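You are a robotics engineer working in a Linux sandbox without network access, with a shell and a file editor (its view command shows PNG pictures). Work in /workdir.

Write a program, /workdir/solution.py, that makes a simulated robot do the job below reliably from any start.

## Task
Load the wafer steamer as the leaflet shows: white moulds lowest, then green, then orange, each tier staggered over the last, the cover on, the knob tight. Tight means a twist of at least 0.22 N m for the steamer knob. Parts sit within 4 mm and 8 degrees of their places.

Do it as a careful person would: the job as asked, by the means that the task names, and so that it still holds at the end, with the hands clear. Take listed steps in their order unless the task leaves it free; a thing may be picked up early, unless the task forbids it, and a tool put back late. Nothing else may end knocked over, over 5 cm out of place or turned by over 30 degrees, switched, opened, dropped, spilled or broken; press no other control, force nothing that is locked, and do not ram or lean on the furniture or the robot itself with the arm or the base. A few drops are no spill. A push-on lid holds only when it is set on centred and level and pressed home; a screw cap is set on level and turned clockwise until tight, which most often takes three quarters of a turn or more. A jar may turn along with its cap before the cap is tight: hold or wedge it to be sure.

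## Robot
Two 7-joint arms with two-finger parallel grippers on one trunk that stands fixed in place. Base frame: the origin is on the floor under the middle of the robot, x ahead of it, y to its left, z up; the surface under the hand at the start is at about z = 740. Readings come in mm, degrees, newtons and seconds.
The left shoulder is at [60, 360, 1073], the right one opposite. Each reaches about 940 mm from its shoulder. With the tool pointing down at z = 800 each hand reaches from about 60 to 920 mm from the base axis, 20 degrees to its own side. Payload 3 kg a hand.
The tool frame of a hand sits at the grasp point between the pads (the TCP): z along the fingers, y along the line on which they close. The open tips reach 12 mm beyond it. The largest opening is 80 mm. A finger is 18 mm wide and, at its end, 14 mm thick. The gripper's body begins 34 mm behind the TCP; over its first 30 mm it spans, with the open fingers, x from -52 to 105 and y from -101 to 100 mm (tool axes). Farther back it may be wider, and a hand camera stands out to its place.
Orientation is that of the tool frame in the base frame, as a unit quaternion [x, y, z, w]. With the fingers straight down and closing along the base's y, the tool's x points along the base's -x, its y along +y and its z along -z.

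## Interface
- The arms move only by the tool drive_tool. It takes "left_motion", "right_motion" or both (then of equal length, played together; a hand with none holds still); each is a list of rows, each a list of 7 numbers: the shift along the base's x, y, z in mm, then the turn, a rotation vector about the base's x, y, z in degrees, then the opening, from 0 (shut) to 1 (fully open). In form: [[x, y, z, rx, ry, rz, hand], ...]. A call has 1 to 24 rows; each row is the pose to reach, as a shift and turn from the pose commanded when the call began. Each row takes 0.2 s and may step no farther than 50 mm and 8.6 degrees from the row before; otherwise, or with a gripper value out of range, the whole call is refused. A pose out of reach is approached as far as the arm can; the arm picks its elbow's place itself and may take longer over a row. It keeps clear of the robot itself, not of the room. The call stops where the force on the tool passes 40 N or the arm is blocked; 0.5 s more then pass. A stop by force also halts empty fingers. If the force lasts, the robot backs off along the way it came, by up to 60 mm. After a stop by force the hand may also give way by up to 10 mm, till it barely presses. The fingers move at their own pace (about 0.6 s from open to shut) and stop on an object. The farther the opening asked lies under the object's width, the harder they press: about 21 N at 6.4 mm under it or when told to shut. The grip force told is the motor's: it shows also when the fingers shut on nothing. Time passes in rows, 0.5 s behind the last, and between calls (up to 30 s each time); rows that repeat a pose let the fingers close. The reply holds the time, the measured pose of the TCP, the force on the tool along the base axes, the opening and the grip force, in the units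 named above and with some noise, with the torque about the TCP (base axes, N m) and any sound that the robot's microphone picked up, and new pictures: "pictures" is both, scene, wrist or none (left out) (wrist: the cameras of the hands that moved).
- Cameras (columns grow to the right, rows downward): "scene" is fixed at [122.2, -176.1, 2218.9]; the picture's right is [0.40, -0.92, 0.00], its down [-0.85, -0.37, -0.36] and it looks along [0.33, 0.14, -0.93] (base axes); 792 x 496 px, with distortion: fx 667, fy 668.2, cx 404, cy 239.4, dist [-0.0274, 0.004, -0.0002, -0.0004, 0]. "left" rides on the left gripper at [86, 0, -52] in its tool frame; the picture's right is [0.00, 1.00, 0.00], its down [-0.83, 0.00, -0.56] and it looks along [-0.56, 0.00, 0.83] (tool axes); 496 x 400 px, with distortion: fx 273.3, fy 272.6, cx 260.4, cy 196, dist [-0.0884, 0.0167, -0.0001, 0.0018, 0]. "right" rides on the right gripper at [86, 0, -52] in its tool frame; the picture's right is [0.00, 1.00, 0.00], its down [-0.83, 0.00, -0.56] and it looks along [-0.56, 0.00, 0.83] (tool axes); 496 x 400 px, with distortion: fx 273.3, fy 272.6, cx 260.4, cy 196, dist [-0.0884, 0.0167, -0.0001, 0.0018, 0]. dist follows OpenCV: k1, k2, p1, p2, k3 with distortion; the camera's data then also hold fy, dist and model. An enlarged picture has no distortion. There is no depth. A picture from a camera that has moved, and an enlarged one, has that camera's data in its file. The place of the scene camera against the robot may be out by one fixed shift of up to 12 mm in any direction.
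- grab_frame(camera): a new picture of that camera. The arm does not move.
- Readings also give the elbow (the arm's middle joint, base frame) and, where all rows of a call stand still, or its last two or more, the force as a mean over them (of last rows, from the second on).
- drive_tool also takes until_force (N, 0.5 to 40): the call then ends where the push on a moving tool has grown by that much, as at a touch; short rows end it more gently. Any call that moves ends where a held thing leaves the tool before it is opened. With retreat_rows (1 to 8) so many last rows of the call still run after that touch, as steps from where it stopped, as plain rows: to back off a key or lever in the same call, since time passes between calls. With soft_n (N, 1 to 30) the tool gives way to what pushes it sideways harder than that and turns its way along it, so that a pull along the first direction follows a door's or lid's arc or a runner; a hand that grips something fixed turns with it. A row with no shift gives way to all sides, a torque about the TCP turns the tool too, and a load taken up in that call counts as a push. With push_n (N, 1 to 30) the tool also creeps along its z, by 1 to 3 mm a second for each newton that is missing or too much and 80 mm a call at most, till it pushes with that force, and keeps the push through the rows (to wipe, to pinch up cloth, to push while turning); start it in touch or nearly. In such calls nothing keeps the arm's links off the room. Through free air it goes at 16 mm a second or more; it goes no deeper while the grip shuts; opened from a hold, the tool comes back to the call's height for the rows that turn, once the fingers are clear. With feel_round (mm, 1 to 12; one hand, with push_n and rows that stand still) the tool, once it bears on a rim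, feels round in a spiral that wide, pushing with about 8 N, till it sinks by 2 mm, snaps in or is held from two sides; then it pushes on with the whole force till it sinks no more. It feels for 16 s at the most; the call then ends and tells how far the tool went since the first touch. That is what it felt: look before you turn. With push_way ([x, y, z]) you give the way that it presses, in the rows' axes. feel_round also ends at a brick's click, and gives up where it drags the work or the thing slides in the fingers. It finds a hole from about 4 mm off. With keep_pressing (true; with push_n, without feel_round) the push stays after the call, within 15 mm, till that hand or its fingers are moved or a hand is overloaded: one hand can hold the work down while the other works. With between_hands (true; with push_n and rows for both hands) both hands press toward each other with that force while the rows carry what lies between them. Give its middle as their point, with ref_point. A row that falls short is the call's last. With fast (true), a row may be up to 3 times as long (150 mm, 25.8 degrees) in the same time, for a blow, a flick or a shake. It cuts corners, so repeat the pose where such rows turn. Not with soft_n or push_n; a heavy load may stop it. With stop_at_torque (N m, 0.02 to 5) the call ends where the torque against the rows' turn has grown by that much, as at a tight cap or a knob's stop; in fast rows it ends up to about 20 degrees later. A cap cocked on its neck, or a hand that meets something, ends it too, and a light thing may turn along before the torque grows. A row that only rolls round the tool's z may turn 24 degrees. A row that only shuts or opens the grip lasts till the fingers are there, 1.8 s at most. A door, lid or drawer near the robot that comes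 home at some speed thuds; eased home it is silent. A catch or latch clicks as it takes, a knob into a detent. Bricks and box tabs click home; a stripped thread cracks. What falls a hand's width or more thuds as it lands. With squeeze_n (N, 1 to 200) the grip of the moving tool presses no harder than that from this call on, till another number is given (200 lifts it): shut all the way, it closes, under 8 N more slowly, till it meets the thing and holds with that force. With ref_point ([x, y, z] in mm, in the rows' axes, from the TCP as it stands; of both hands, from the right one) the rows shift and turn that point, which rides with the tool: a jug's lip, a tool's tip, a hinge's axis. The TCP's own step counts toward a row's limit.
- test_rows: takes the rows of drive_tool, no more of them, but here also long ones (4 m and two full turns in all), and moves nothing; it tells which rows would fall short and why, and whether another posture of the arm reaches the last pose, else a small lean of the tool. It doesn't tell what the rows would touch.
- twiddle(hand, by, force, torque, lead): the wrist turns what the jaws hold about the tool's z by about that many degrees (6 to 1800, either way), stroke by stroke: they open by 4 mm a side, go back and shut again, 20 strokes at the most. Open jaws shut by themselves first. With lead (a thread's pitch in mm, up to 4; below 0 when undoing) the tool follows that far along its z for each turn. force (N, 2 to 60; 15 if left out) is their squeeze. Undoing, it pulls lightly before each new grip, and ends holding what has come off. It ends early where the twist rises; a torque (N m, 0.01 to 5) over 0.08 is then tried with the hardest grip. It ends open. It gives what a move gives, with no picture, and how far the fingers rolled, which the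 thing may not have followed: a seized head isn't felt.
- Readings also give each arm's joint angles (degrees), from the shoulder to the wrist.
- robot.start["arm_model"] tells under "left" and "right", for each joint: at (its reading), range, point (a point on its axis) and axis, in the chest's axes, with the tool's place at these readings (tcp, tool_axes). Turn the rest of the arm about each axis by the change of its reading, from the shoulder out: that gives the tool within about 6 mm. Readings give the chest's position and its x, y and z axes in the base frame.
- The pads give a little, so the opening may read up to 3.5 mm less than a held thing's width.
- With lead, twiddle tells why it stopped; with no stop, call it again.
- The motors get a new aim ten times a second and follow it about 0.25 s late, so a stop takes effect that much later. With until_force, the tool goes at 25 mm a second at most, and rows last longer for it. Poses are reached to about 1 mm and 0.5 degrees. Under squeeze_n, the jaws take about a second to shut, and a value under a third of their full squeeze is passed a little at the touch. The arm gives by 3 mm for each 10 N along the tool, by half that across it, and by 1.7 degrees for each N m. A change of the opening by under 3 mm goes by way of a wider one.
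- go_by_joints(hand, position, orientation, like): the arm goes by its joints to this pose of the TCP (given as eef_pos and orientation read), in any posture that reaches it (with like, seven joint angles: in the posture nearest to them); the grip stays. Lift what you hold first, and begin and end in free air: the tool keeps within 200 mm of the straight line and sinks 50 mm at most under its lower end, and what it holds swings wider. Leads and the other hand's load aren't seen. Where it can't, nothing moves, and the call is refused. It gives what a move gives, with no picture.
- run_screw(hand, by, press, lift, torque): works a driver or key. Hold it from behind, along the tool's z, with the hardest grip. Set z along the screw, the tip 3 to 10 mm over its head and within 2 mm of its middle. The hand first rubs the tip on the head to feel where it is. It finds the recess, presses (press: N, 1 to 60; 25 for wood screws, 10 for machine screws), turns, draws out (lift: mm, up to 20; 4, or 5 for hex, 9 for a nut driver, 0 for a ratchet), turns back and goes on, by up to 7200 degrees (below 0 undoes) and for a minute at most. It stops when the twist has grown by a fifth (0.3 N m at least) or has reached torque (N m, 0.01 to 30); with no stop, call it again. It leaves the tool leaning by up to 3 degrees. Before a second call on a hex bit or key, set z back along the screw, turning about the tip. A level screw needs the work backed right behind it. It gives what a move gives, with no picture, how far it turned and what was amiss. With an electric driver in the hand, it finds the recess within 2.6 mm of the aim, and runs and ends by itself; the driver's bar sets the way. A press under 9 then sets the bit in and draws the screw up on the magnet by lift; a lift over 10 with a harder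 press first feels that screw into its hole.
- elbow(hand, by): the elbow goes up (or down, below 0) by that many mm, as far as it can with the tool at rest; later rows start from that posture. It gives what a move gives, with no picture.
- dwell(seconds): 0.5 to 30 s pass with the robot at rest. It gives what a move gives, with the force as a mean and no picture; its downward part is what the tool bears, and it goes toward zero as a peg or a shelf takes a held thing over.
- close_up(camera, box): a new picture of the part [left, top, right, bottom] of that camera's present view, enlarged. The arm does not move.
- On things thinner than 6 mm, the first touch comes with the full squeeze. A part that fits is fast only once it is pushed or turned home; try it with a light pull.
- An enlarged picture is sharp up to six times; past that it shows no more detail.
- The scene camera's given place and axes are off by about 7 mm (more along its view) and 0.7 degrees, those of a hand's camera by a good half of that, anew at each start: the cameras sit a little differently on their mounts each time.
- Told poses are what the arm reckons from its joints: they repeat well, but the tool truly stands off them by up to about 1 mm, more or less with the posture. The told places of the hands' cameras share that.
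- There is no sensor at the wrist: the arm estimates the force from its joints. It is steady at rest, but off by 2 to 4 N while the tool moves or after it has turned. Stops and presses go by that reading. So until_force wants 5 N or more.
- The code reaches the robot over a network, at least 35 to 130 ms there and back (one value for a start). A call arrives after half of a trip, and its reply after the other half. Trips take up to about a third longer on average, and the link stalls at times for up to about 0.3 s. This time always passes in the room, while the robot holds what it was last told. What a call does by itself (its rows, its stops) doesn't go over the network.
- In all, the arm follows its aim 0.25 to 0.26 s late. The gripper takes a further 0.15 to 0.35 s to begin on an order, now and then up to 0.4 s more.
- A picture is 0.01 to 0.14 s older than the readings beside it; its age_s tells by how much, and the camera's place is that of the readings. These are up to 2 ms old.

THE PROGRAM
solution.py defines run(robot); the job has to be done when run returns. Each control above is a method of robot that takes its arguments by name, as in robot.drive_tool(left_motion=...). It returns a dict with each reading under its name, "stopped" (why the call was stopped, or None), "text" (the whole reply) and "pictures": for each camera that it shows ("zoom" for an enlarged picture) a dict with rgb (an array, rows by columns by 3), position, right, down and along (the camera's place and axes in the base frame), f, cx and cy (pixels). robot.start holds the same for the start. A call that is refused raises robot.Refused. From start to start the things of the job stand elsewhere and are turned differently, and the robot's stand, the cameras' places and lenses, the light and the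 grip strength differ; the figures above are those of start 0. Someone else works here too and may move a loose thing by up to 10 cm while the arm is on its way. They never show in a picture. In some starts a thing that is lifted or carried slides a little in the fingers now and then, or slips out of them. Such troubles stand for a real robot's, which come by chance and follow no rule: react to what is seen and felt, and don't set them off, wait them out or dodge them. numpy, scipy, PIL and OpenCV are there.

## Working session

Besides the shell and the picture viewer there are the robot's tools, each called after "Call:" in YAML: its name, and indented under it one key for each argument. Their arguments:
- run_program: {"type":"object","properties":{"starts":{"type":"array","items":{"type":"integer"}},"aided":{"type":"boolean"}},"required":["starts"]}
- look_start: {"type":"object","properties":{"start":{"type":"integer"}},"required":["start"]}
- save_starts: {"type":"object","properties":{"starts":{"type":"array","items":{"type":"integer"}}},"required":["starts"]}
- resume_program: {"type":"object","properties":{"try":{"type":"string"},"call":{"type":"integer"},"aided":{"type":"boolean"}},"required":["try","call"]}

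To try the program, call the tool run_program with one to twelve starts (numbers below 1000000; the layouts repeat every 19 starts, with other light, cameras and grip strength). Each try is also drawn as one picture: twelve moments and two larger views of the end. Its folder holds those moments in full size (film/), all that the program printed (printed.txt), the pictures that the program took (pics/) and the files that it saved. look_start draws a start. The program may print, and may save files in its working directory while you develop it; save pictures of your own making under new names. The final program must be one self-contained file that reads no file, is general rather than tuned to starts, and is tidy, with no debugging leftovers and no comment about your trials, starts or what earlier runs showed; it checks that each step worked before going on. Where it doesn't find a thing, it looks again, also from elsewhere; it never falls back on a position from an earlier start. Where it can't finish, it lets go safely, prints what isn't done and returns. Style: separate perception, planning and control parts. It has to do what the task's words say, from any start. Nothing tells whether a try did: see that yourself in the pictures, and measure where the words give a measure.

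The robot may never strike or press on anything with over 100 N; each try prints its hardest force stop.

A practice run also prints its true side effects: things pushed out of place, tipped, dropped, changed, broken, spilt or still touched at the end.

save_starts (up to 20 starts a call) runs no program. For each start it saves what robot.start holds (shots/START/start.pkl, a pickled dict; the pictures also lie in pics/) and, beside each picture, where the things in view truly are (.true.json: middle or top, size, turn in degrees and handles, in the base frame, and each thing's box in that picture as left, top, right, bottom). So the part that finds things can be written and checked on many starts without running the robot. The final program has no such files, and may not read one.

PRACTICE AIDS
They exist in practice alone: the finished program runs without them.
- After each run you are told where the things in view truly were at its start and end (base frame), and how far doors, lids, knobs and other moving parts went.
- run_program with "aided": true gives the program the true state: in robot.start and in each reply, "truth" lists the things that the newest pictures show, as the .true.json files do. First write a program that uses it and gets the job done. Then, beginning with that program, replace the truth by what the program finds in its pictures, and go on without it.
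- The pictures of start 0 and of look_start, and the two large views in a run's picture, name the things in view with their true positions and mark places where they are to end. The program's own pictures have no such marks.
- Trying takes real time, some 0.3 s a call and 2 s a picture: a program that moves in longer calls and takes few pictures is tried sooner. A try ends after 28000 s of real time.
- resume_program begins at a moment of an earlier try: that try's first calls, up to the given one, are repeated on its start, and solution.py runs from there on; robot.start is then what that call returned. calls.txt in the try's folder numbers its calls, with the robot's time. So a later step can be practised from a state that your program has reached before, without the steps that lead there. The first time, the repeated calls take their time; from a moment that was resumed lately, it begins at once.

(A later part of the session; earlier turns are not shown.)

```bash
cd /workdir && wc -l src/*.py && cat src/0_head.py && cat src/1_perception.py
```

```text
  220 src/0_head.py
  471 src/1_perception.py
  468 src/2_planning.py
  647 src/3_control.py
 1806 total
"""Load the wafer steamer: three staggered tiers of moulds, the cover, the knob.

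Lengths are in mm, angles in degrees, forces in N. A part's own frame has its origin
in the middle of its underside, with z up.
"""
import copy
import itertools
from dataclasses import dataclass, field, replace

import cv2
import numpy as np
from scipy import ndimage
from scipy.optimize import least_squares
from scipy.spatial.transform import Rotation

# =====================================================================================
# Geometry of the parts and of the hand
# =====================================================================================

NOMINAL_TABLE_Z = 740.0
TIER_COLOURS = ("white", "green", "orange")
UP = np.array([0.0, 0.0, 1.0])

COLLAR_TOP, HEX_TOP, ROD_TOP = 18.0, 110.0, 140.0
HEX_RADIUS, THREAD_RADIUS, TIP_RADIUS, THREAD_PITCH = 5.75, 4.0, 3.0, 1.25
SEAT_DISTANCE, LOBE_RADIUS, PLATE_TOP, SEAT_RING_TOP = 50.0, 33.0, 3.0, 7.0
TIER_HEIGHT, HUB_RADIUS, BORE_RADIUS = 32.0, 12.0, 6.1
COVER_SEAT, KNOB_SEAT, KNOB_START = 108.0, 130.0, 137.5     # heights of their undersides
TIGHT_TWIST = 0.22                                          # N m


def about_z(angle):
    return Rotation.from_rotvec(np.multiply.outer(angle, UP), degrees=True).as_matrix()


def about_y(angle):
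    return Rotation.from_rotvec(np.multiply.outer(angle, [0.0, 1.0, 0.0]), degrees=True).as_matrix()


def heading(angle):
    """Level unit vector(s) at this angle from the x axis."""
    angle = np.radians(angle)
    return np.stack([np.cos(angle), np.sin(angle), np.zeros_like(angle)], axis=-1)


def bearing(vector):
    return float(np.degrees(np.arctan2(vector[1], vector[0])))


def wrap(angle, period=360.0):
    return (angle + period / 2) % period - period / 2


def level_distance(a, b):
    return np.linalg.norm(np.asarray(a)[..., :2] - np.asarray(b)[..., :2], axis=-1)


def at_height(point, z):
    return np.array([point[0], point[1], z], float)


def circle(radius, z, count=48, centre=(0, 0, 0), arc=(0, 360), hole=False):
    """An outline: rows of a point and of the direction that leads off the material."""
    out = heading(arc[0] + (np.arange(count) + 0.5) * (arc[1] - arc[0]) / count)
    return np.hstack([centre + radius * out + z * UP, -out if hole else out])


def hexagon(radius, z, hole=False):
    """Outline of a hexagon with a corner on the x axis."""
    side = np.repeat(np.arange(6) * 60.0, 6)
    share = np.tile(np.linspace(0.1, 0.9, 6), 6)[:, None]
    points = radius * ((1 - share) * heading(side) + share * heading(side + 60)) + z * UP
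    return np.hstack([points, heading(side + (210 if hole else 30))])


def knob_outline(z):
    angle = np.arange(0.0, 360.0, 5.0)
    radius = 16.8 + 1.2 * np.cos(np.radians(6 * angle))
    lean = np.degrees(np.arctan2(7.2 * np.sin(np.radians(6 * angle)), radius))
    return np.hstack([radius[:, None] * heading(angle) + z * UP, heading(angle + lean)])


def lobe_outline(angle, filled=False):
    centre = SEAT_DISTANCE * heading(angle)
    if filled:
        return circle(LOBE_RADIUS, PLATE_TOP, 32, centre, (angle - 105, angle + 105))
    holes = [circle(2.8, PLATE_TOP, 8, centre + 14 * heading(angle + 30 + 60 * k), hole=True) for k in range(6)]
    return np.vstack([circle(LOBE_RADIUS, PLATE_TOP, 40, centre, (angle - 130, angle + 130)), *holes])


def cylinder(radius, bottom, top, centre=(0, 0, 0)):
    """Points on the side and the top of an upright cylinder."""
    step = min(radius, 10.0)
    rings = [(radius, z) for z in np.arange(top, bottom - 0.1, -step)] + [(radius, bottom)]
    rings += [(r, top) for r in np.arange(radius - 14, 0, -14)]
    return np.vstack([circle(r, z, max(8, int(0.7 * r)), centre)[:, :3] for r, z in rings])


@dataclass(frozen=True, eq=False)
class Kind:
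    """The shape of one kind of part, and where the pads take it."""
    name: str
    radius: float
    height: float
    disc: tuple             # radius and height of the circle by which it is spotted
    outline: np.ndarray     # edges that stand out against the table
    solids: tuple
    symmetry: float = 0.0   # the turn that leaves it the same; 0 if it is round
    grip_height: float = 0.0
    grip_width: float = 0.0
    opening: float = 0.0


LOBES = (0.0, 120.0, 240.0)
FOOT = Kind("foot", 68.0, ROD_TOP, (66.0, 5.0), circle(66.0, 5.0, 72),
            (cylinder(68, 0, 5), cylinder(HEX_RADIUS, 5, HEX_TOP), cylinder(THREAD_RADIUS, HEX_TOP, ROD_TOP)),
            grip_height=50.0, grip_width=10.0, opening=40.0)
LEAF = Kind("leaf", 83.0, TIER_HEIGHT, (LOBE_RADIUS, PLATE_TOP),
            np.vstack([lobe_outline(a) for a in LOBES] + [hexagon(BORE_RADIUS, TIER_HEIGHT, hole=True)]),
            (cylinder(HUB_RADIUS, 0, TIER_HEIGHT),
             *(cylinder(LOBE_RADIUS, 0, SEAT_RING_TOP, SEAT_DISTANCE * heading(a)) for a in LOBES)),
            symmetry=120.0, grip_height=23.5, grip_width=24.0, opening=46.0)
MOULD = Kind("mould", 26.5, 18.0, (26.5, 18.0), circle(26.5, 18.0), (cylinder(26.5, 0, 18),),
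             grip_height=16.0, grip_width=53.0, opening=68.0)
COVER = Kind("cover", 86.0, 22.0, (85.0, 3.5),
             np.vstack([circle(85.0, 3.5, 72), circle(4.5, 21.3, 16, hole=True)]),
             (cylinder(86, 0, 4), cylinder(13, 4, 22)),
             grip_height=20.0, grip_width=26.0, opening=48.0)
KNOB = Kind("knob", 18.0, 20.0, (16.8, 20.0), knob_outline(20.0), (cylinder(18, 0, 20),),
            symmetry=60.0, grip_height=13.0, grip_width=32.0, opening=52.0)

PAD_CENTRE = np.array([0.0, 0.0, 3.0])
CAMERA_MOUNT = np.array([86.0, 0.0, -52.0])
CAMERA_AXIS = np.array([-0.562, 0.0, 0.827])
FULL_OPENING = 80.0

# Boxes in the tool frame, each as its x, y and z range.
HAND_BOXES = np.array([
    [(-21, 21), (-104, 104), (-130, -34)],      # body
    [(-26, 26), (-60, 60), (-112, -62)],
    [(-32, 32), (-32, 32), (-112, -88)],        # flange
    [(-52, -20), (-26, 26), (-84, -44)],        # box on the back
    [(28, 58), (-6, 6), (-100, -76)],           # camera bar
    [(58, 85), (-6, 6), (-88, -66)],
    [(76, 113), (-14, 14), (-82, -46)],         # camera
    [(-45, 45), (-45, 45), (-260, -110)],       # wrist
    [(0, 85), (0, 90), (-160, -110)],
], float)


def finger_boxes(opening):
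    half = opening / 2
    return np.array([box for sign in (-1, 1) for box in (
        [(-9, 9), sorted((sign * half, sign * (half + 14))), (-8, 12)],
        [(-11, 11), sorted((sign * (half + 6), sign * (half + 27))), (-36, -8)])], float)


@dataclass(eq=False)
class Part:
    """A part and where it was seen."""
    kind: Kind
    position: np.ndarray
    yaw: float = 0.0
    tints: list = field(default_factory=list)
    lean: tuple = (0.0, 0.0, 0.0)       # a rotation vector, for a part that has fallen onto something

    @property
    def perched(self):
        return any(self.lean)

    @property
    def rotation(self):
        return Rotation.from_rotvec(self.lean, degrees=True).as_matrix() @ about_z(self.yaw)

    @property
    def upright_position(self):
        """Where the part would stand if it were swung upright about its grip."""
        return self.position + self.kind.grip_height * (self.rotation[:, 2] - UP)

    @property
    def lobes(self):
        return self.position + SEAT_DISTANCE * heading(self.yaw + np.array(LOBES))

    @property
    def solids(self):
        return [self.position + solid @ self.rotation.T for solid in self.kind.solids]

    def is_at(self, position, yaw=None):
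        return (level_distance(self.position, position) < 3 and abs(self.position[2] - position[2]) < 4
                and np.linalg.norm(self.lean) < 6 and (yaw is None or abs(wrap(self.yaw - yaw, self.kind.symmetry)) < 8))


@dataclass(frozen=True, eq=False)
class ToolPose:
    """A pose of the tool with the closing line level.

    At yaw 0 the camera is on the robot's side; the yaw is not wrapped, so that it tells
    which way round the wrist has turned. A positive tilt raises the camera's side.
    """
    position: np.ndarray
    yaw: float = 0.0
    tilt: float = 0.0

    @property
    def rotation(self):
        return tool_rotation(self.yaw, self.tilt)

    def raised(self, by):
        return replace(self, position=self.position + by * UP)


def tool_rotation(yaw, tilt):
    return about_z(yaw) @ about_y(tilt) @ np.diag([-1.0, 1.0, -1.0])


def pose_with(tool_point, at, yaw, tilt):
    """The pose that brings a point of the tool frame to a place."""
    return ToolPose(at - tool_rotation(yaw, tilt) @ tool_point, yaw, tilt)


# =====================================================================================
# Perception
# =====================================================================================

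SIGHT_RANGE = 620.0
EDGE_SWELL = 0.4        # pixels
TINTS = {"white": (0.04, -0.08), "green": (-0.35, -0.65), "orange": (0.45, -0.75)}


class View:
    """A hand camera's picture, its geometry, and which of its pixels are unobstructed."""

    def __init__(self, picture, mounting_error):
        self.picture = picture
        self.rgb = np.asarray(picture["rgb"], np.float32)
        smooth = cv2.GaussianBlur(self.rgb, (0, 0), 0.9)
        red, blue = smooth[..., 0], smooth[..., 2]
        channels = np.dstack([smooth, 0.8 * blue - np.minimum(red, 1.2 * blue)])
        self.gradients = [cv2.Sobel(channels, cv2.CV_32F, *order, scale=1 / 8) for order in ((1, 0), (0, 1))]
        self.faintest_edge = np.clip(2.5 * np.median(np.hypot(*self.gradients)[..., :3]), 0.7, 1.5)
        self.warmth = np.log((red + 8) / (blue + 8))
        self.clear = np.zeros(self.rgb.shape[:2], np.float32)
        self.clear[3:-3, 3:-3] = 1
        self.correct(mounting_error)

    def correct(self, mounting_error):
        """Apply a shift and a turn, in the camera's own axes, to its told pose."""
        axes = np.stack([self.picture[name] for name in ("right", "down", "along")], axis=1)
        self.position = self.picture["position"] + axes @ mounting_error[:3]
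        self.axes = axes @ Rotation.from_rotvec(mounting_error[3:], degrees=True).as_matrix()

    def project(self, points):
        picture = self.picture
        local = (points - self.position) @ self.axes
        depth = np.maximum(local[..., 2], 1.0)
        x, y = local[..., 0] / depth, local[..., 1] / depth
        if picture.get("dist") is not None:
            k1, k2, p1, p2, k3 = picture["dist"]
            r = np.minimum(x * x + y * y, 2.5)
            gain = 1 + r * (k1 + r * (k2 + r * k3))
            u, v = np.clip(x, -2, 2), np.clip(y, -2, 2)
            x, y = (x * gain + 2 * p1 * u * v + p2 * (r + 2 * u * u),
                    y * gain + 2 * p2 * u * v + p1 * (r + 2 * v * v))
        return np.stack([picture["cx"] + picture["f"] * x,
                         picture["cy"] + picture.get("fy", picture["f"]) * y], axis=-1)

    def pixels_per_mm(self, point):
        return self.picture["f"] / max((point - self.position) @ self.axes[:, 2], 30.0)

    def sees(self, points):
        return sample(self.clear, self.project(points)) > 0.99

    def behind(self, solids):
        """This view without the pixels that these convex solids cover."""
        view = copy.copy(self)
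        view.clear = self.clear.copy()
        for solid in solids:
            hull = cv2.convexHull(np.clip(self.project(solid), -3e4, 3e4).astype(np.int32))
            cv2.fillConvexPoly(view.clear, hull, 0)
            cv2.polylines(view.clear, [hull], True, 0, 5)
        return view

    def table_mask(self):
        """Pixels that show the blue table; glare leaves it paler."""
        limit = np.where(self.rgb[..., 2] > 245, -0.2, -0.36)
        return (self.warmth < limit).astype(np.float32)

    def edge_strength(self, pixels, normals, on_table):
        """Change along the normals: toward blue for an edge against the table, else of any colour."""
        change = sum(sample(g, pixels) * normals[..., k:k + 1] for k, g in enumerate(self.gradients))
        if on_table:
            return np.maximum(change[..., 3], 0)
        return np.sqrt((change[..., :3] ** 2).mean(axis=-1))


def sample(image, pixels):
    """Bilinear samples of an image at any array of pixels; zero outside it."""
    flat = np.clip(pixels, -10, 1e4).reshape(-1, 2).astype(np.float32)
    padded = np.resize(flat, (len(flat) // 512 + 1, 512, 2))
    values = cv2.remap(image, padded, None, cv2.INTER_LINEAR)
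    return values.reshape(-1, *image.shape[2:])[:len(flat)].reshape(pixels.shape[:-1] + image.shape[2:])


def hand_solids(position, rotation, opening, margin):
    """What a hand's camera sees of its own hand, as convex solids."""
    boxes = np.concatenate([finger_boxes(opening), HAND_BOXES[:1]]) + [-margin, margin]
    return [position + np.array(list(itertools.product(*box))) @ rotation.T for box in boxes]


def span(limit, step):
    return np.arange(-limit, limit + step / 2, step)


def grid(*ranges):
    return np.array(list(itertools.product(*(np.atleast_1d(r) for r in ranges))), float)


def best_supported(matches, expected=None):
    """The match that lies best on edges; one near the expected match wins if it is nearly as good."""
    def merit(match):
        surprise = 0.0 if expected is None else (np.linalg.norm(match.position - expected.position)
                                                 + 30 * np.linalg.norm((match.rotation - expected.rotation) @ UP))
        return match.support * min(match.visible / 0.3, 1) - min(0.02 * surprise, 0.12)

    return max(matches, key=merit)


@dataclass(frozen=True, eq=False)
class Match:
    """An outline laid over a view.

    It is moved by steps of six numbers: a shift along and a turn about `axes`, the turn
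    through `pivot`, which is a point of the part's frame.
    """
    view: View
    outline: np.ndarray
    position: np.ndarray
    rotation: np.ndarray
    on_table: bool = True
    axes: np.ndarray = field(default_factory=lambda: np.eye(3))
    pivot: np.ndarray = field(default_factory=lambda: np.zeros(3))
    support: float = 0.0    # the share of the visible outline that lies on an edge
    visible: float = 0.0

    @property
    def yaw(self):
        return bearing(self.rotation[:, 0])

    @property
    def lean(self):
        return float(np.degrees(np.arccos(min(self.rotation[2, 2], 1.0))))

    @property
    def convincing(self):
        return self.support > 0.5 and self.visible > 0.2

    def poses(self, steps):
        rotations = Rotation.from_rotvec(steps[:, 3:] @ self.axes.T, degrees=True).as_matrix() @ self.rotation
        return self.position + steps[:, :3] @ self.axes.T + (self.rotation - rotations) @ self.pivot, rotations

    def moved(self, step):
        positions, rotations = self.poses(np.array([step], float))
        return replace(self, position=positions[0], rotation=rotations[0])

    def trace(self, steps):
        """Pixels and picture normals of the outline after each step."""
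< truncated lines 373-410 >
...after[best]) + 1e-6)
        found = offsets[1:-1][best[1]] + np.clip(fraction, -1, 1) * (offsets[1] - offsets[0])
        return found, peaks[best] > self.view.faintest_edge

    def misfit(self, swell, window):
        """For each outline point: whether it is seen and has an edge, the offset to it, and what moves it."""
        pixels, normals = self.trace(np.vstack([np.zeros(6), 0.05 * np.eye(6)]))
        seen = sample(self.view.clear, pixels[0]) > 0.99
        offsets, found = self.nearest_edges(pixels[0] + swell * normals[0], normals[0], window)
        return seen, seen & found, offsets, ((pixels[1:] - pixels[0]) * normals[0]).sum(axis=-1).T / 0.05

    def refine(self, freedom, reach=4.0, other_views=()):
        """Pull the outline onto edges within `reach` mm; `freedom` scales each of the six numbers.

        A seventh unknown takes up the swelling of outlines by blur and glare.
        """
        freedom = np.asarray(freedom, float)
        scale = self.view.pixels_per_mm(self.position + self.rotation @ self.outline[:, :3].mean(axis=0))
        tolerance = max(0.8, 0.25 * scale)
        match, total = self, np.zeros(7)
        for window in np.geomspace(max(reach * scale, 4 * tolerance), 3 * tolerance, 5):
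            misfits = [replace(match, view=view).misfit(EDGE_SWELL * total[6], window)
                       for view in (self.view, *other_views)]
            seen, found, offsets, slopes = map(np.concatenate, zip(*misfits))
            slopes = np.column_stack([slopes * freedom, np.full(len(slopes), EDGE_SWELL)])
            step = np.zeros(7)
            for spread in np.geomspace(2 * window, window / 3.5, 6):
                weights = found / (1 + ((offsets - slopes @ step) / spread) ** 2) ** 2
                step = np.linalg.solve(slopes.T * weights @ slopes + np.eye(7),
                                       slopes.T * weights @ offsets - total)
            total += step
            match = match.moved(step[:6] * freedom)
        fits = found & (np.abs(offsets - slopes @ step) < tolerance)
        return replace(match, support=fits.sum() / max(seen.sum(), 1), visible=seen.mean())


class TableGrid:
    """A level raster over the room in front of the robot."""
    STEP = 2.0
    xs = np.arange(200.0, 1200.0, STEP)
    ys = np.arange(-900.0, 900.0, STEP)
    cells = np.stack(np.meshgrid(xs, ys, [0.0], indexing="ij"), axis=-1)[:, :, 0].astype(np.float32)


def find_discs(view, radius, z, threshold):
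    """Centres of level circles of this size that are less blue than their surroundings."""
    pixels = view.project(TableGrid.cells + z * UP)
    seen = cv2.erode((sample(view.clear, pixels) > 0.99).astype(np.uint8), np.ones((3, 3)))
    warmth = cv2.GaussianBlur(np.minimum(sample(view.warmth, pixels), 0.25), (0, 0), 0.7)
    slopes = np.gradient(warmth)
    weight = seen / (np.hypot(*slopes) + 0.03)
    half = int(radius / TableGrid.STEP) + 3
    offsets = np.mgrid[-half:half + 1, -half:half + 1]
    distance = np.hypot(*offsets) + 1e-6
    ring = np.exp(-((distance - radius / TableGrid.STEP) / 0.8) ** 2)
    score = -sum(cv2.filter2D(slope * weight, -1, ring * offset / distance / ring.sum())
                 for slope, offset in zip(slopes, offsets))
    peaks = (score > threshold) & (score == cv2.dilate(score, np.ones((half, half))))
    return list(TableGrid.cells[peaks][np.argsort(-score[peaks])] + z * UP)


def candidate_poses(view, kind, table_z):
    radius, height = kind.disc
    centres = [at_height(c, table_z) for c in find_discs(view, radius, table_z + height, 0.36)[:16]]
    if kind is not LEAF:
        return [(centre, 0.0) for centre in centres]
    poses = []
    for a, b in itertools.permutations(centres, 2):
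        if abs(level_distance(a, b) - SEAT_DISTANCE * np.sqrt(3)) < 6:
            middle = (a + b) / 2 + SEAT_DISTANCE / 2 * heading(bearing(b - a) + 90)
            poses.append((middle, bearing(a - middle)))
    return poses


def confirm(view, table, kind, position, yaw):
    """The fitted outline, if the view shows a part of this kind about there, on the table."""
    match = Match(view, kind.outline, position, about_z(yaw))
    if kind is KNOB:
        match = match.search((-1, 0, 1), (-1, 0, 1), 0, 0, 0, np.arange(0, 60, 5))
    match = match.refine([5, 5, 0, 0, 0, 5 if kind.symmetry else 0])
    if match.visible < 0.6:
        return None
    scaled = match.refine([5, 5, 5, 0, 0, 1], 2.0)
    if abs(scaled.position[2] - position[2]) > 0.045 * (view.position[2] - position[2]):
        return None
    points = match.position + kind.outline[:, :3] @ match.rotation.T
    away = 6 * kind.outline[:, 3:] @ match.rotation.T
    seen = view.sees(points)
    outside, inside = (sample(table, view.project(points + sign * away))[seen].mean() for sign in (1, -1))
    if scaled.support > (0.4 if kind in (FOOT, COVER) else 0.65) and outside > 0.25 and inside < 0.25:
        return replace(match, support=scaled.support)
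    return None


def detect_parts(view, table_z):
    """The parts that this view shows standing on the table."""
    table, parts = view.table_mask(), []
    for kind in (COVER, FOOT, LEAF, MOULD, KNOB):
        matches = [confirm(view, table, kind, position, yaw)
                   for position, yaw in candidate_poses(view, kind, table_z)
                   if np.linalg.norm(position - view.position) < SIGHT_RANGE]
        for match in sorted(filter(None, matches), key=lambda m: -m.support):
            if all(level_distance(match.position, other.position) > kind.disc[0] + other.kind.disc[0] - 4
                   for other in parts):
                tints = [mould_tint(view, match.position)] if kind is MOULD else []
                parts.append(Part(kind, match.position, match.yaw, tints))
    return parts


def mould_tint(view, position):
    """Log red/green and blue/green of a mould's filling, and a weight that is low under glare."""
    points = position + np.vstack([circle(r, MOULD.height - 1, 16)[:, :3] for r in (5, 10, 15)])
    seen = view.sees(points)
    if not seen.any():
        return 0.0, 0.0, 1e-6
    red, green, blue = np.median(sample(view.rgb, view.project(points[seen])), axis=0) + 4
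    return np.log(red / green), np.log(blue / green), 0.02 if green > 235 else 1.0


def colour_name(tints):
    tints = np.array(tints)
    mean = np.average(tints[:, :2], axis=0, weights=tints[:, 2])
    return min(TINTS, key=lambda name: np.linalg.norm((mean - TINTS[name]) * (1.5, 1.0)))


def landmarks(view, parts):
    """(height over the table, rough place, pixel) of the points that a view shows precisely."""
    marks = []
    for part in parts:
        if part.kind in (FOOT, COVER):
            continue
        turn = 1 if part.kind is LEAF else 0
        match = Match(view, part.kind.outline, part.position, part.rotation).refine([9, 9, 9] + [turn] * 3, 2.0)
        if match.visible > 0.85 and match.support > 0.8:
            height = part.kind.disc[1]
            for offset in SEAT_DISTANCE * heading(np.array(LOBES)) if turn else np.zeros((1, 3)):
                pixel = view.project(match.position + match.rotation @ (offset + height * UP))
                marks.append((height, part.position + part.rotation @ offset, pixel))
    return marks


def calibrate(views, table_z):
    """The camera's mounting error and the table's height that make all views of one hand agree."""
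    places, heights, sightings = [], [], []
    for view in views:
        indices, pixels = [], []
        for height, place, pixel in landmarks(view, detect_parts(view, table_z)):
            known = [k for k, p in enumerate(places) if heights[k] == height and level_distance(p, place) < 22]
            if not known:
                places.append(place[:2])
                heights.append(height)
            indices.append(known[0] if known else len(places) - 1)
            pixels.append(pixel)
        if indices:
            sightings.append((view, indices, np.array(pixels)))
    if len(sightings) < 4:
        return None
    start = np.concatenate([np.zeros(6), [table_z], np.ravel(places)])

    def errors(values):
        points = np.column_stack([values[7:].reshape(-1, 2), values[6] + np.array(heights)])
        rows = [0.3 * (values - start)[:7] / [3, 3, 3, 0.4, 0.4, 0.4, 3]]
        for view, indices, pixels in sightings:
            view.correct(values[:6])
            rows.append((view.project(points[indices]) - pixels).ravel())
        return np.concatenate(rows)

    rough = least_squares(errors, start, loss="soft_l1", f_scale=0.5, x_scale="jac", max_nfev=40).x
    best = least_squares(errors, rough, loss="cauchy", f_scale=0.4, x_scale="jac", max_nfev=40).x
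    for view in views:
        view.correct(best[:6])
    return best[:6], best[6]


def fit_level(view, outline, position, yaw, reach, turn):
    """An outline against the table, up to `reach` mm and `turn` degrees from where it was."""
    match = Match(view, outline[::2], position, about_z(yaw))
    starts = match.shortlist(6, span(reach, 2), span(reach, 2), 0, 0, 0, span(turn, 3)) if reach > 10 else [match]
    starts = [start.search(span(8, 0.8), span(8, 0.8), 0, 0, 0, span(min(turn, 8), 1)) for start in starts]
    return best_supported(replace(start, outline=outline).refine([3, 3, 0, 0, 0, min(turn, 3)], 1.5)
                          for start in starts)


def fit_rod(view, outline, position, turn):
    """Edges round the rod, in an enlarged view from straight above."""
    match = Match(view, outline, position, np.eye(3), on_table=False)
    starts = match.shortlist(6, span(2.4, 0.15), span(2.4, 0.15), 0, 0, 0, span(turn, 3))
    return best_supported(start.refine([1, 1, 2, 0, 0, min(turn, 5)], 0.3) for start in starts)


CLOSE_OUTLINES = {
    LEAF: LEAF.outline,
    MOULD: np.vstack([MOULD.outline, circle(25.15, MOULD.height, hole=True)]),
    COVER: np.vstack([COVER.outline, circle(12.8, 21.6, 32)]),
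    KNOB: KNOB.outline,
}


def fit_standing(view, kind, position, rotation):
    """A part of known height and lean, in a close view; not all of it need stand out against the table."""
    turn = 1 if kind.symmetry else 0
    plain = Match(view, kind.outline, position, rotation).refine([5, 5, 0, 0, 0, 5 * turn])
    if plain.support > 0.8:
        return plain
    match = Match(view, CLOSE_OUTLINES[kind], position, rotation, on_table=False)
    starts = match.shortlist(8, span(4.2, 0.3), span(4.2, 0.3), 0, 0, 0, span(4 * turn, 1))
    return best_supported([plain] + [start.refine([2, 2, 0.3, 0.3, 0.3, 3 * turn], 0.6) for start in starts])


def fit_close(view, kind, position, rotation):
    """The whole pose of a part close to the camera; it may have slid or swung from where it is expected."""
    sight = position + kind.grip_height * UP - view.position
    sight /= np.linalg.norm(sight)
    across = heading(bearing(view.axes[:, 0]))
    outline = CLOSE_OUTLINES[kind]
    if kind is MOULD:       # its lower edge shows on the camera's side
        outline = np.vstack([outline, circle(24.7, 0.9, 24, arc=bearing(sight @ rotation) + np.array([110, 250]))])
    match = Match(view, outline, position, rotation, on_table=False,
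                  axes=np.column_stack([np.cross(across, sight), across, sight]), pivot=kind.grip_height * UP)
    turn = 1 if kind.symmetry else 0

    def settle(start, reach, twist=0.0):
        start = replace(start, axes=about_z(bearing(across) - 90)).moved([0, 0, 0, 0, 0, twist])
        return start.refine([5, 2, 5, 1, 8, 8 * turn], reach)

    def best_near(start):
        starts = replace(start, axes=match.axes).shortlist(12, span(3, 0.3), span(1.6, 0.4), span(3, 1),
                                                           0, span(4, 2), 0)
        return best_supported([settle(s, 0.6) for s in starts] + [settle(start, 2.5)], match)

    best = best_near(match)
    if best.support < 0.75:
        rough = best_supported(settle(match.moved(step), 5.0, twist) for twist in span(15 * turn, 15)
                               for step in grid(span(9, 3), 0, span(8, 8), 0, span(21, 7), 0))
        best = best_supported([best, rough, best_near(rough)], match)
    return best


def fit_knob(view, position):
    """The place and turn of the knob on the rod."""
    match = Match(view, KNOB.outline[::2], position, np.eye(3), False, about_z(bearing(view.axes[:, 0])))
    starts = match.shortlist(12, span(7, 0.7), span(7, 1), span(6, 0.3), 0, 0, span(30, 5))
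    return best_supported(replace(start, outline=KNOB.outline).refine([2, 2, 5, 1, 1, 5], 0.8) for start in starts)


def find_rims(views, kind, supports, table_z):
    """Poses of the circles of this kind's size that all views show, lying on some of these points."""
    radius, height = kind.disc
    count, random = 600_000, np.random.default_rng(0)

    def scatter(limit):
        return limit * np.sqrt(random.random((count, 1))) * heading(360 * random.random(count))

    def score(steps):
        return np.min([rim.scores(steps.reshape(-1, 6)) for rim in rims], axis=0).reshape(steps.shape[:-1])

    def leaders(steps, cell):
        steps = steps[np.argsort(-score(steps))]
        return steps[np.sort(np.unique(steps[:, :3] // cell, axis=0, return_index=True)[1])]

    rims = [Match(view, circle(radius, 0, 20), np.zeros(3), np.eye(3), on_table=False) for view in views]
    leans = scatter(42.0)
    centres = random.choice(supports, count)
    centres += Rotation.from_rotvec(leans, degrees=True).apply(scatter(kind.radius) + height * UP)
    lowest = centres[:, 2] - height - radius * np.sin(np.radians(np.linalg.norm(leans, axis=1)))
    steps = leaders(np.hstack([centres, leans])[lowest > table_z - 6], 6.0)[:800]
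    for spread in (1.0, 0.7, 0.5, 0.3):
        trials = steps[:, None] + spread * random.normal(0, [1.2, 1.2, 4, 7, 7, 0], (len(steps), 50, 6))
        trials[:, 0] = steps
        steps = trials[np.arange(len(steps)), score(trials).argmax(axis=1)]
    return zip(*rims[0].poses(leaders(steps, 10.0)[:60]))


def find_perched(views, kind, supports, table_z):
    """Parts of this kind that lie on some of these points instead of flat on the table; the clearest first."""
    turn = 1 if kind.symmetry else 0
    middle = np.array([SEAT_DISTANCE if kind is LEAF else 0.0, 0.0, kind.disc[1]])
    matches = []
    for centre, rotation in find_rims(views, kind, supports, table_z) if len(supports) else ():
        match = Match(views[0], kind.outline, centre - rotation @ middle, rotation, False, rotation, middle)
        match = match.search(0, 0, 0, span(6 * turn, 3), span(6 * turn, 3), span(180 * turn, 2))
        matches.append(match.refine([3, 3, 5, 8, 8, 5 * turn], 2.0, views[1:]))
    return [Part(kind, m.position, m.yaw, [mould_tint(views[0], m.position)] if kind is MOULD else [],
                 tuple(Rotation.from_matrix(m.rotation @ about_z(-m.yaw)).as_rotvec(degrees=True)))
            for m in sorted(matches, key=lambda m: -m.support)
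            if m.support > 0.6 and m.visible > 0.5 and (m.lean > 6 or m.position[2] > table_z + 2.5)]
```

```bash
cd /workdir && sed -n 150,195p src/1_perception.py
```

```text
        pixels = self.view.project(points)
        along = self.view.project(points + 0.1 * np.cross(UP, self.outline[:, 3:]) @ turned) - pixels
        normals = along[..., ::-1] * [-1, 1]
        return pixels, normals / (np.linalg.norm(normals, axis=-1, keepdims=True) + 1e-9)

    def scores(self, steps):
        """How well the outline lies on edges after each step."""
        scores = []
        for chunk in np.array_split(steps, len(steps) // 1000 + 1):
            pixels, normals = self.trace(chunk)
            across = self.view.edge_strength(pixels, normals, self.on_table)
            along = self.view.edge_strength(pixels, normals[..., ::-1] * [-1, 1], False)
            seen = sample(self.view.clear, pixels)
            scores.append((seen * across / (across + 2 * along + 5)).sum(axis=1) / (seen.sum(axis=1) + 5))
        return np.concatenate(scores)

    def shortlist(self, count, *ranges):
        """This match at the highest few peaks of the score, among all steps in these six ranges."""
        steps = grid(*ranges)
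        scores = self.scores(steps).reshape([np.size(r) for r in ranges])
        peaks = np.flatnonzero(scores == ndimage.maximum_filter(scores, 3))
        return [self.moved(steps[k]) for k in peaks[np.argsort(-scores.ravel()[peaks])[:count]]]

    def search(self, *ranges):
        return self.shortlist(1, *ranges)[0]

    def nearest_edges(self, pixels, normals, reach):
        """For each outline point: the offset to an edge along its normal, and whether there is one."""
        offsets = np.linspace(-reach, reach, 2 * int(np.ceil(reach * 2)) + 1)
        probes = pixels[:, None] + offsets[:, None] * normals[:, None]
        strength = self.view.edge_strength(probes, normals[:, None], self.on_table)
        before, middle, after = strength[:, :-2], strength[:, 1:-1], strength[:, 2:]
        peaks = middle * ((middle >= before) & (middle > after)) * np.exp(-(offsets[1:-1] / reach) ** 2)
        best = np.arange(len(pixels)), peaks.argmax(axis=1)
        fraction = (after[best] - before[best]) / (4 * middle[best] - 2 * (before[best] + after[best]) + 1e-6)
        found = offsets[1:-1][best[1]] + np.clip(fraction, -1, 1) * (offsets[1] - offsets[0])
        return found, peaks[best] > self.view.faintest_edge

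    def misfit(self, swell, window):
        """For each outline point: whether it is seen and has an edge, the offset to it, and what moves it."""
        pixels, normals = self.trace(np.vstack([np.zeros(6), 0.05 * np.eye(6)]))
        seen = sample(self.view.clear, pixels[0]) > 0.99
        offsets, found = self.nearest_edges(pixels[0] + swell * normals[0], normals[0], window)
        return seen, seen & found, offsets, ((pixels[1:] - pixels[0]) * normals[0]).sum(axis=-1).T / 0.05

    def refine(self, freedom, reach=4.0, other_views=()):
```

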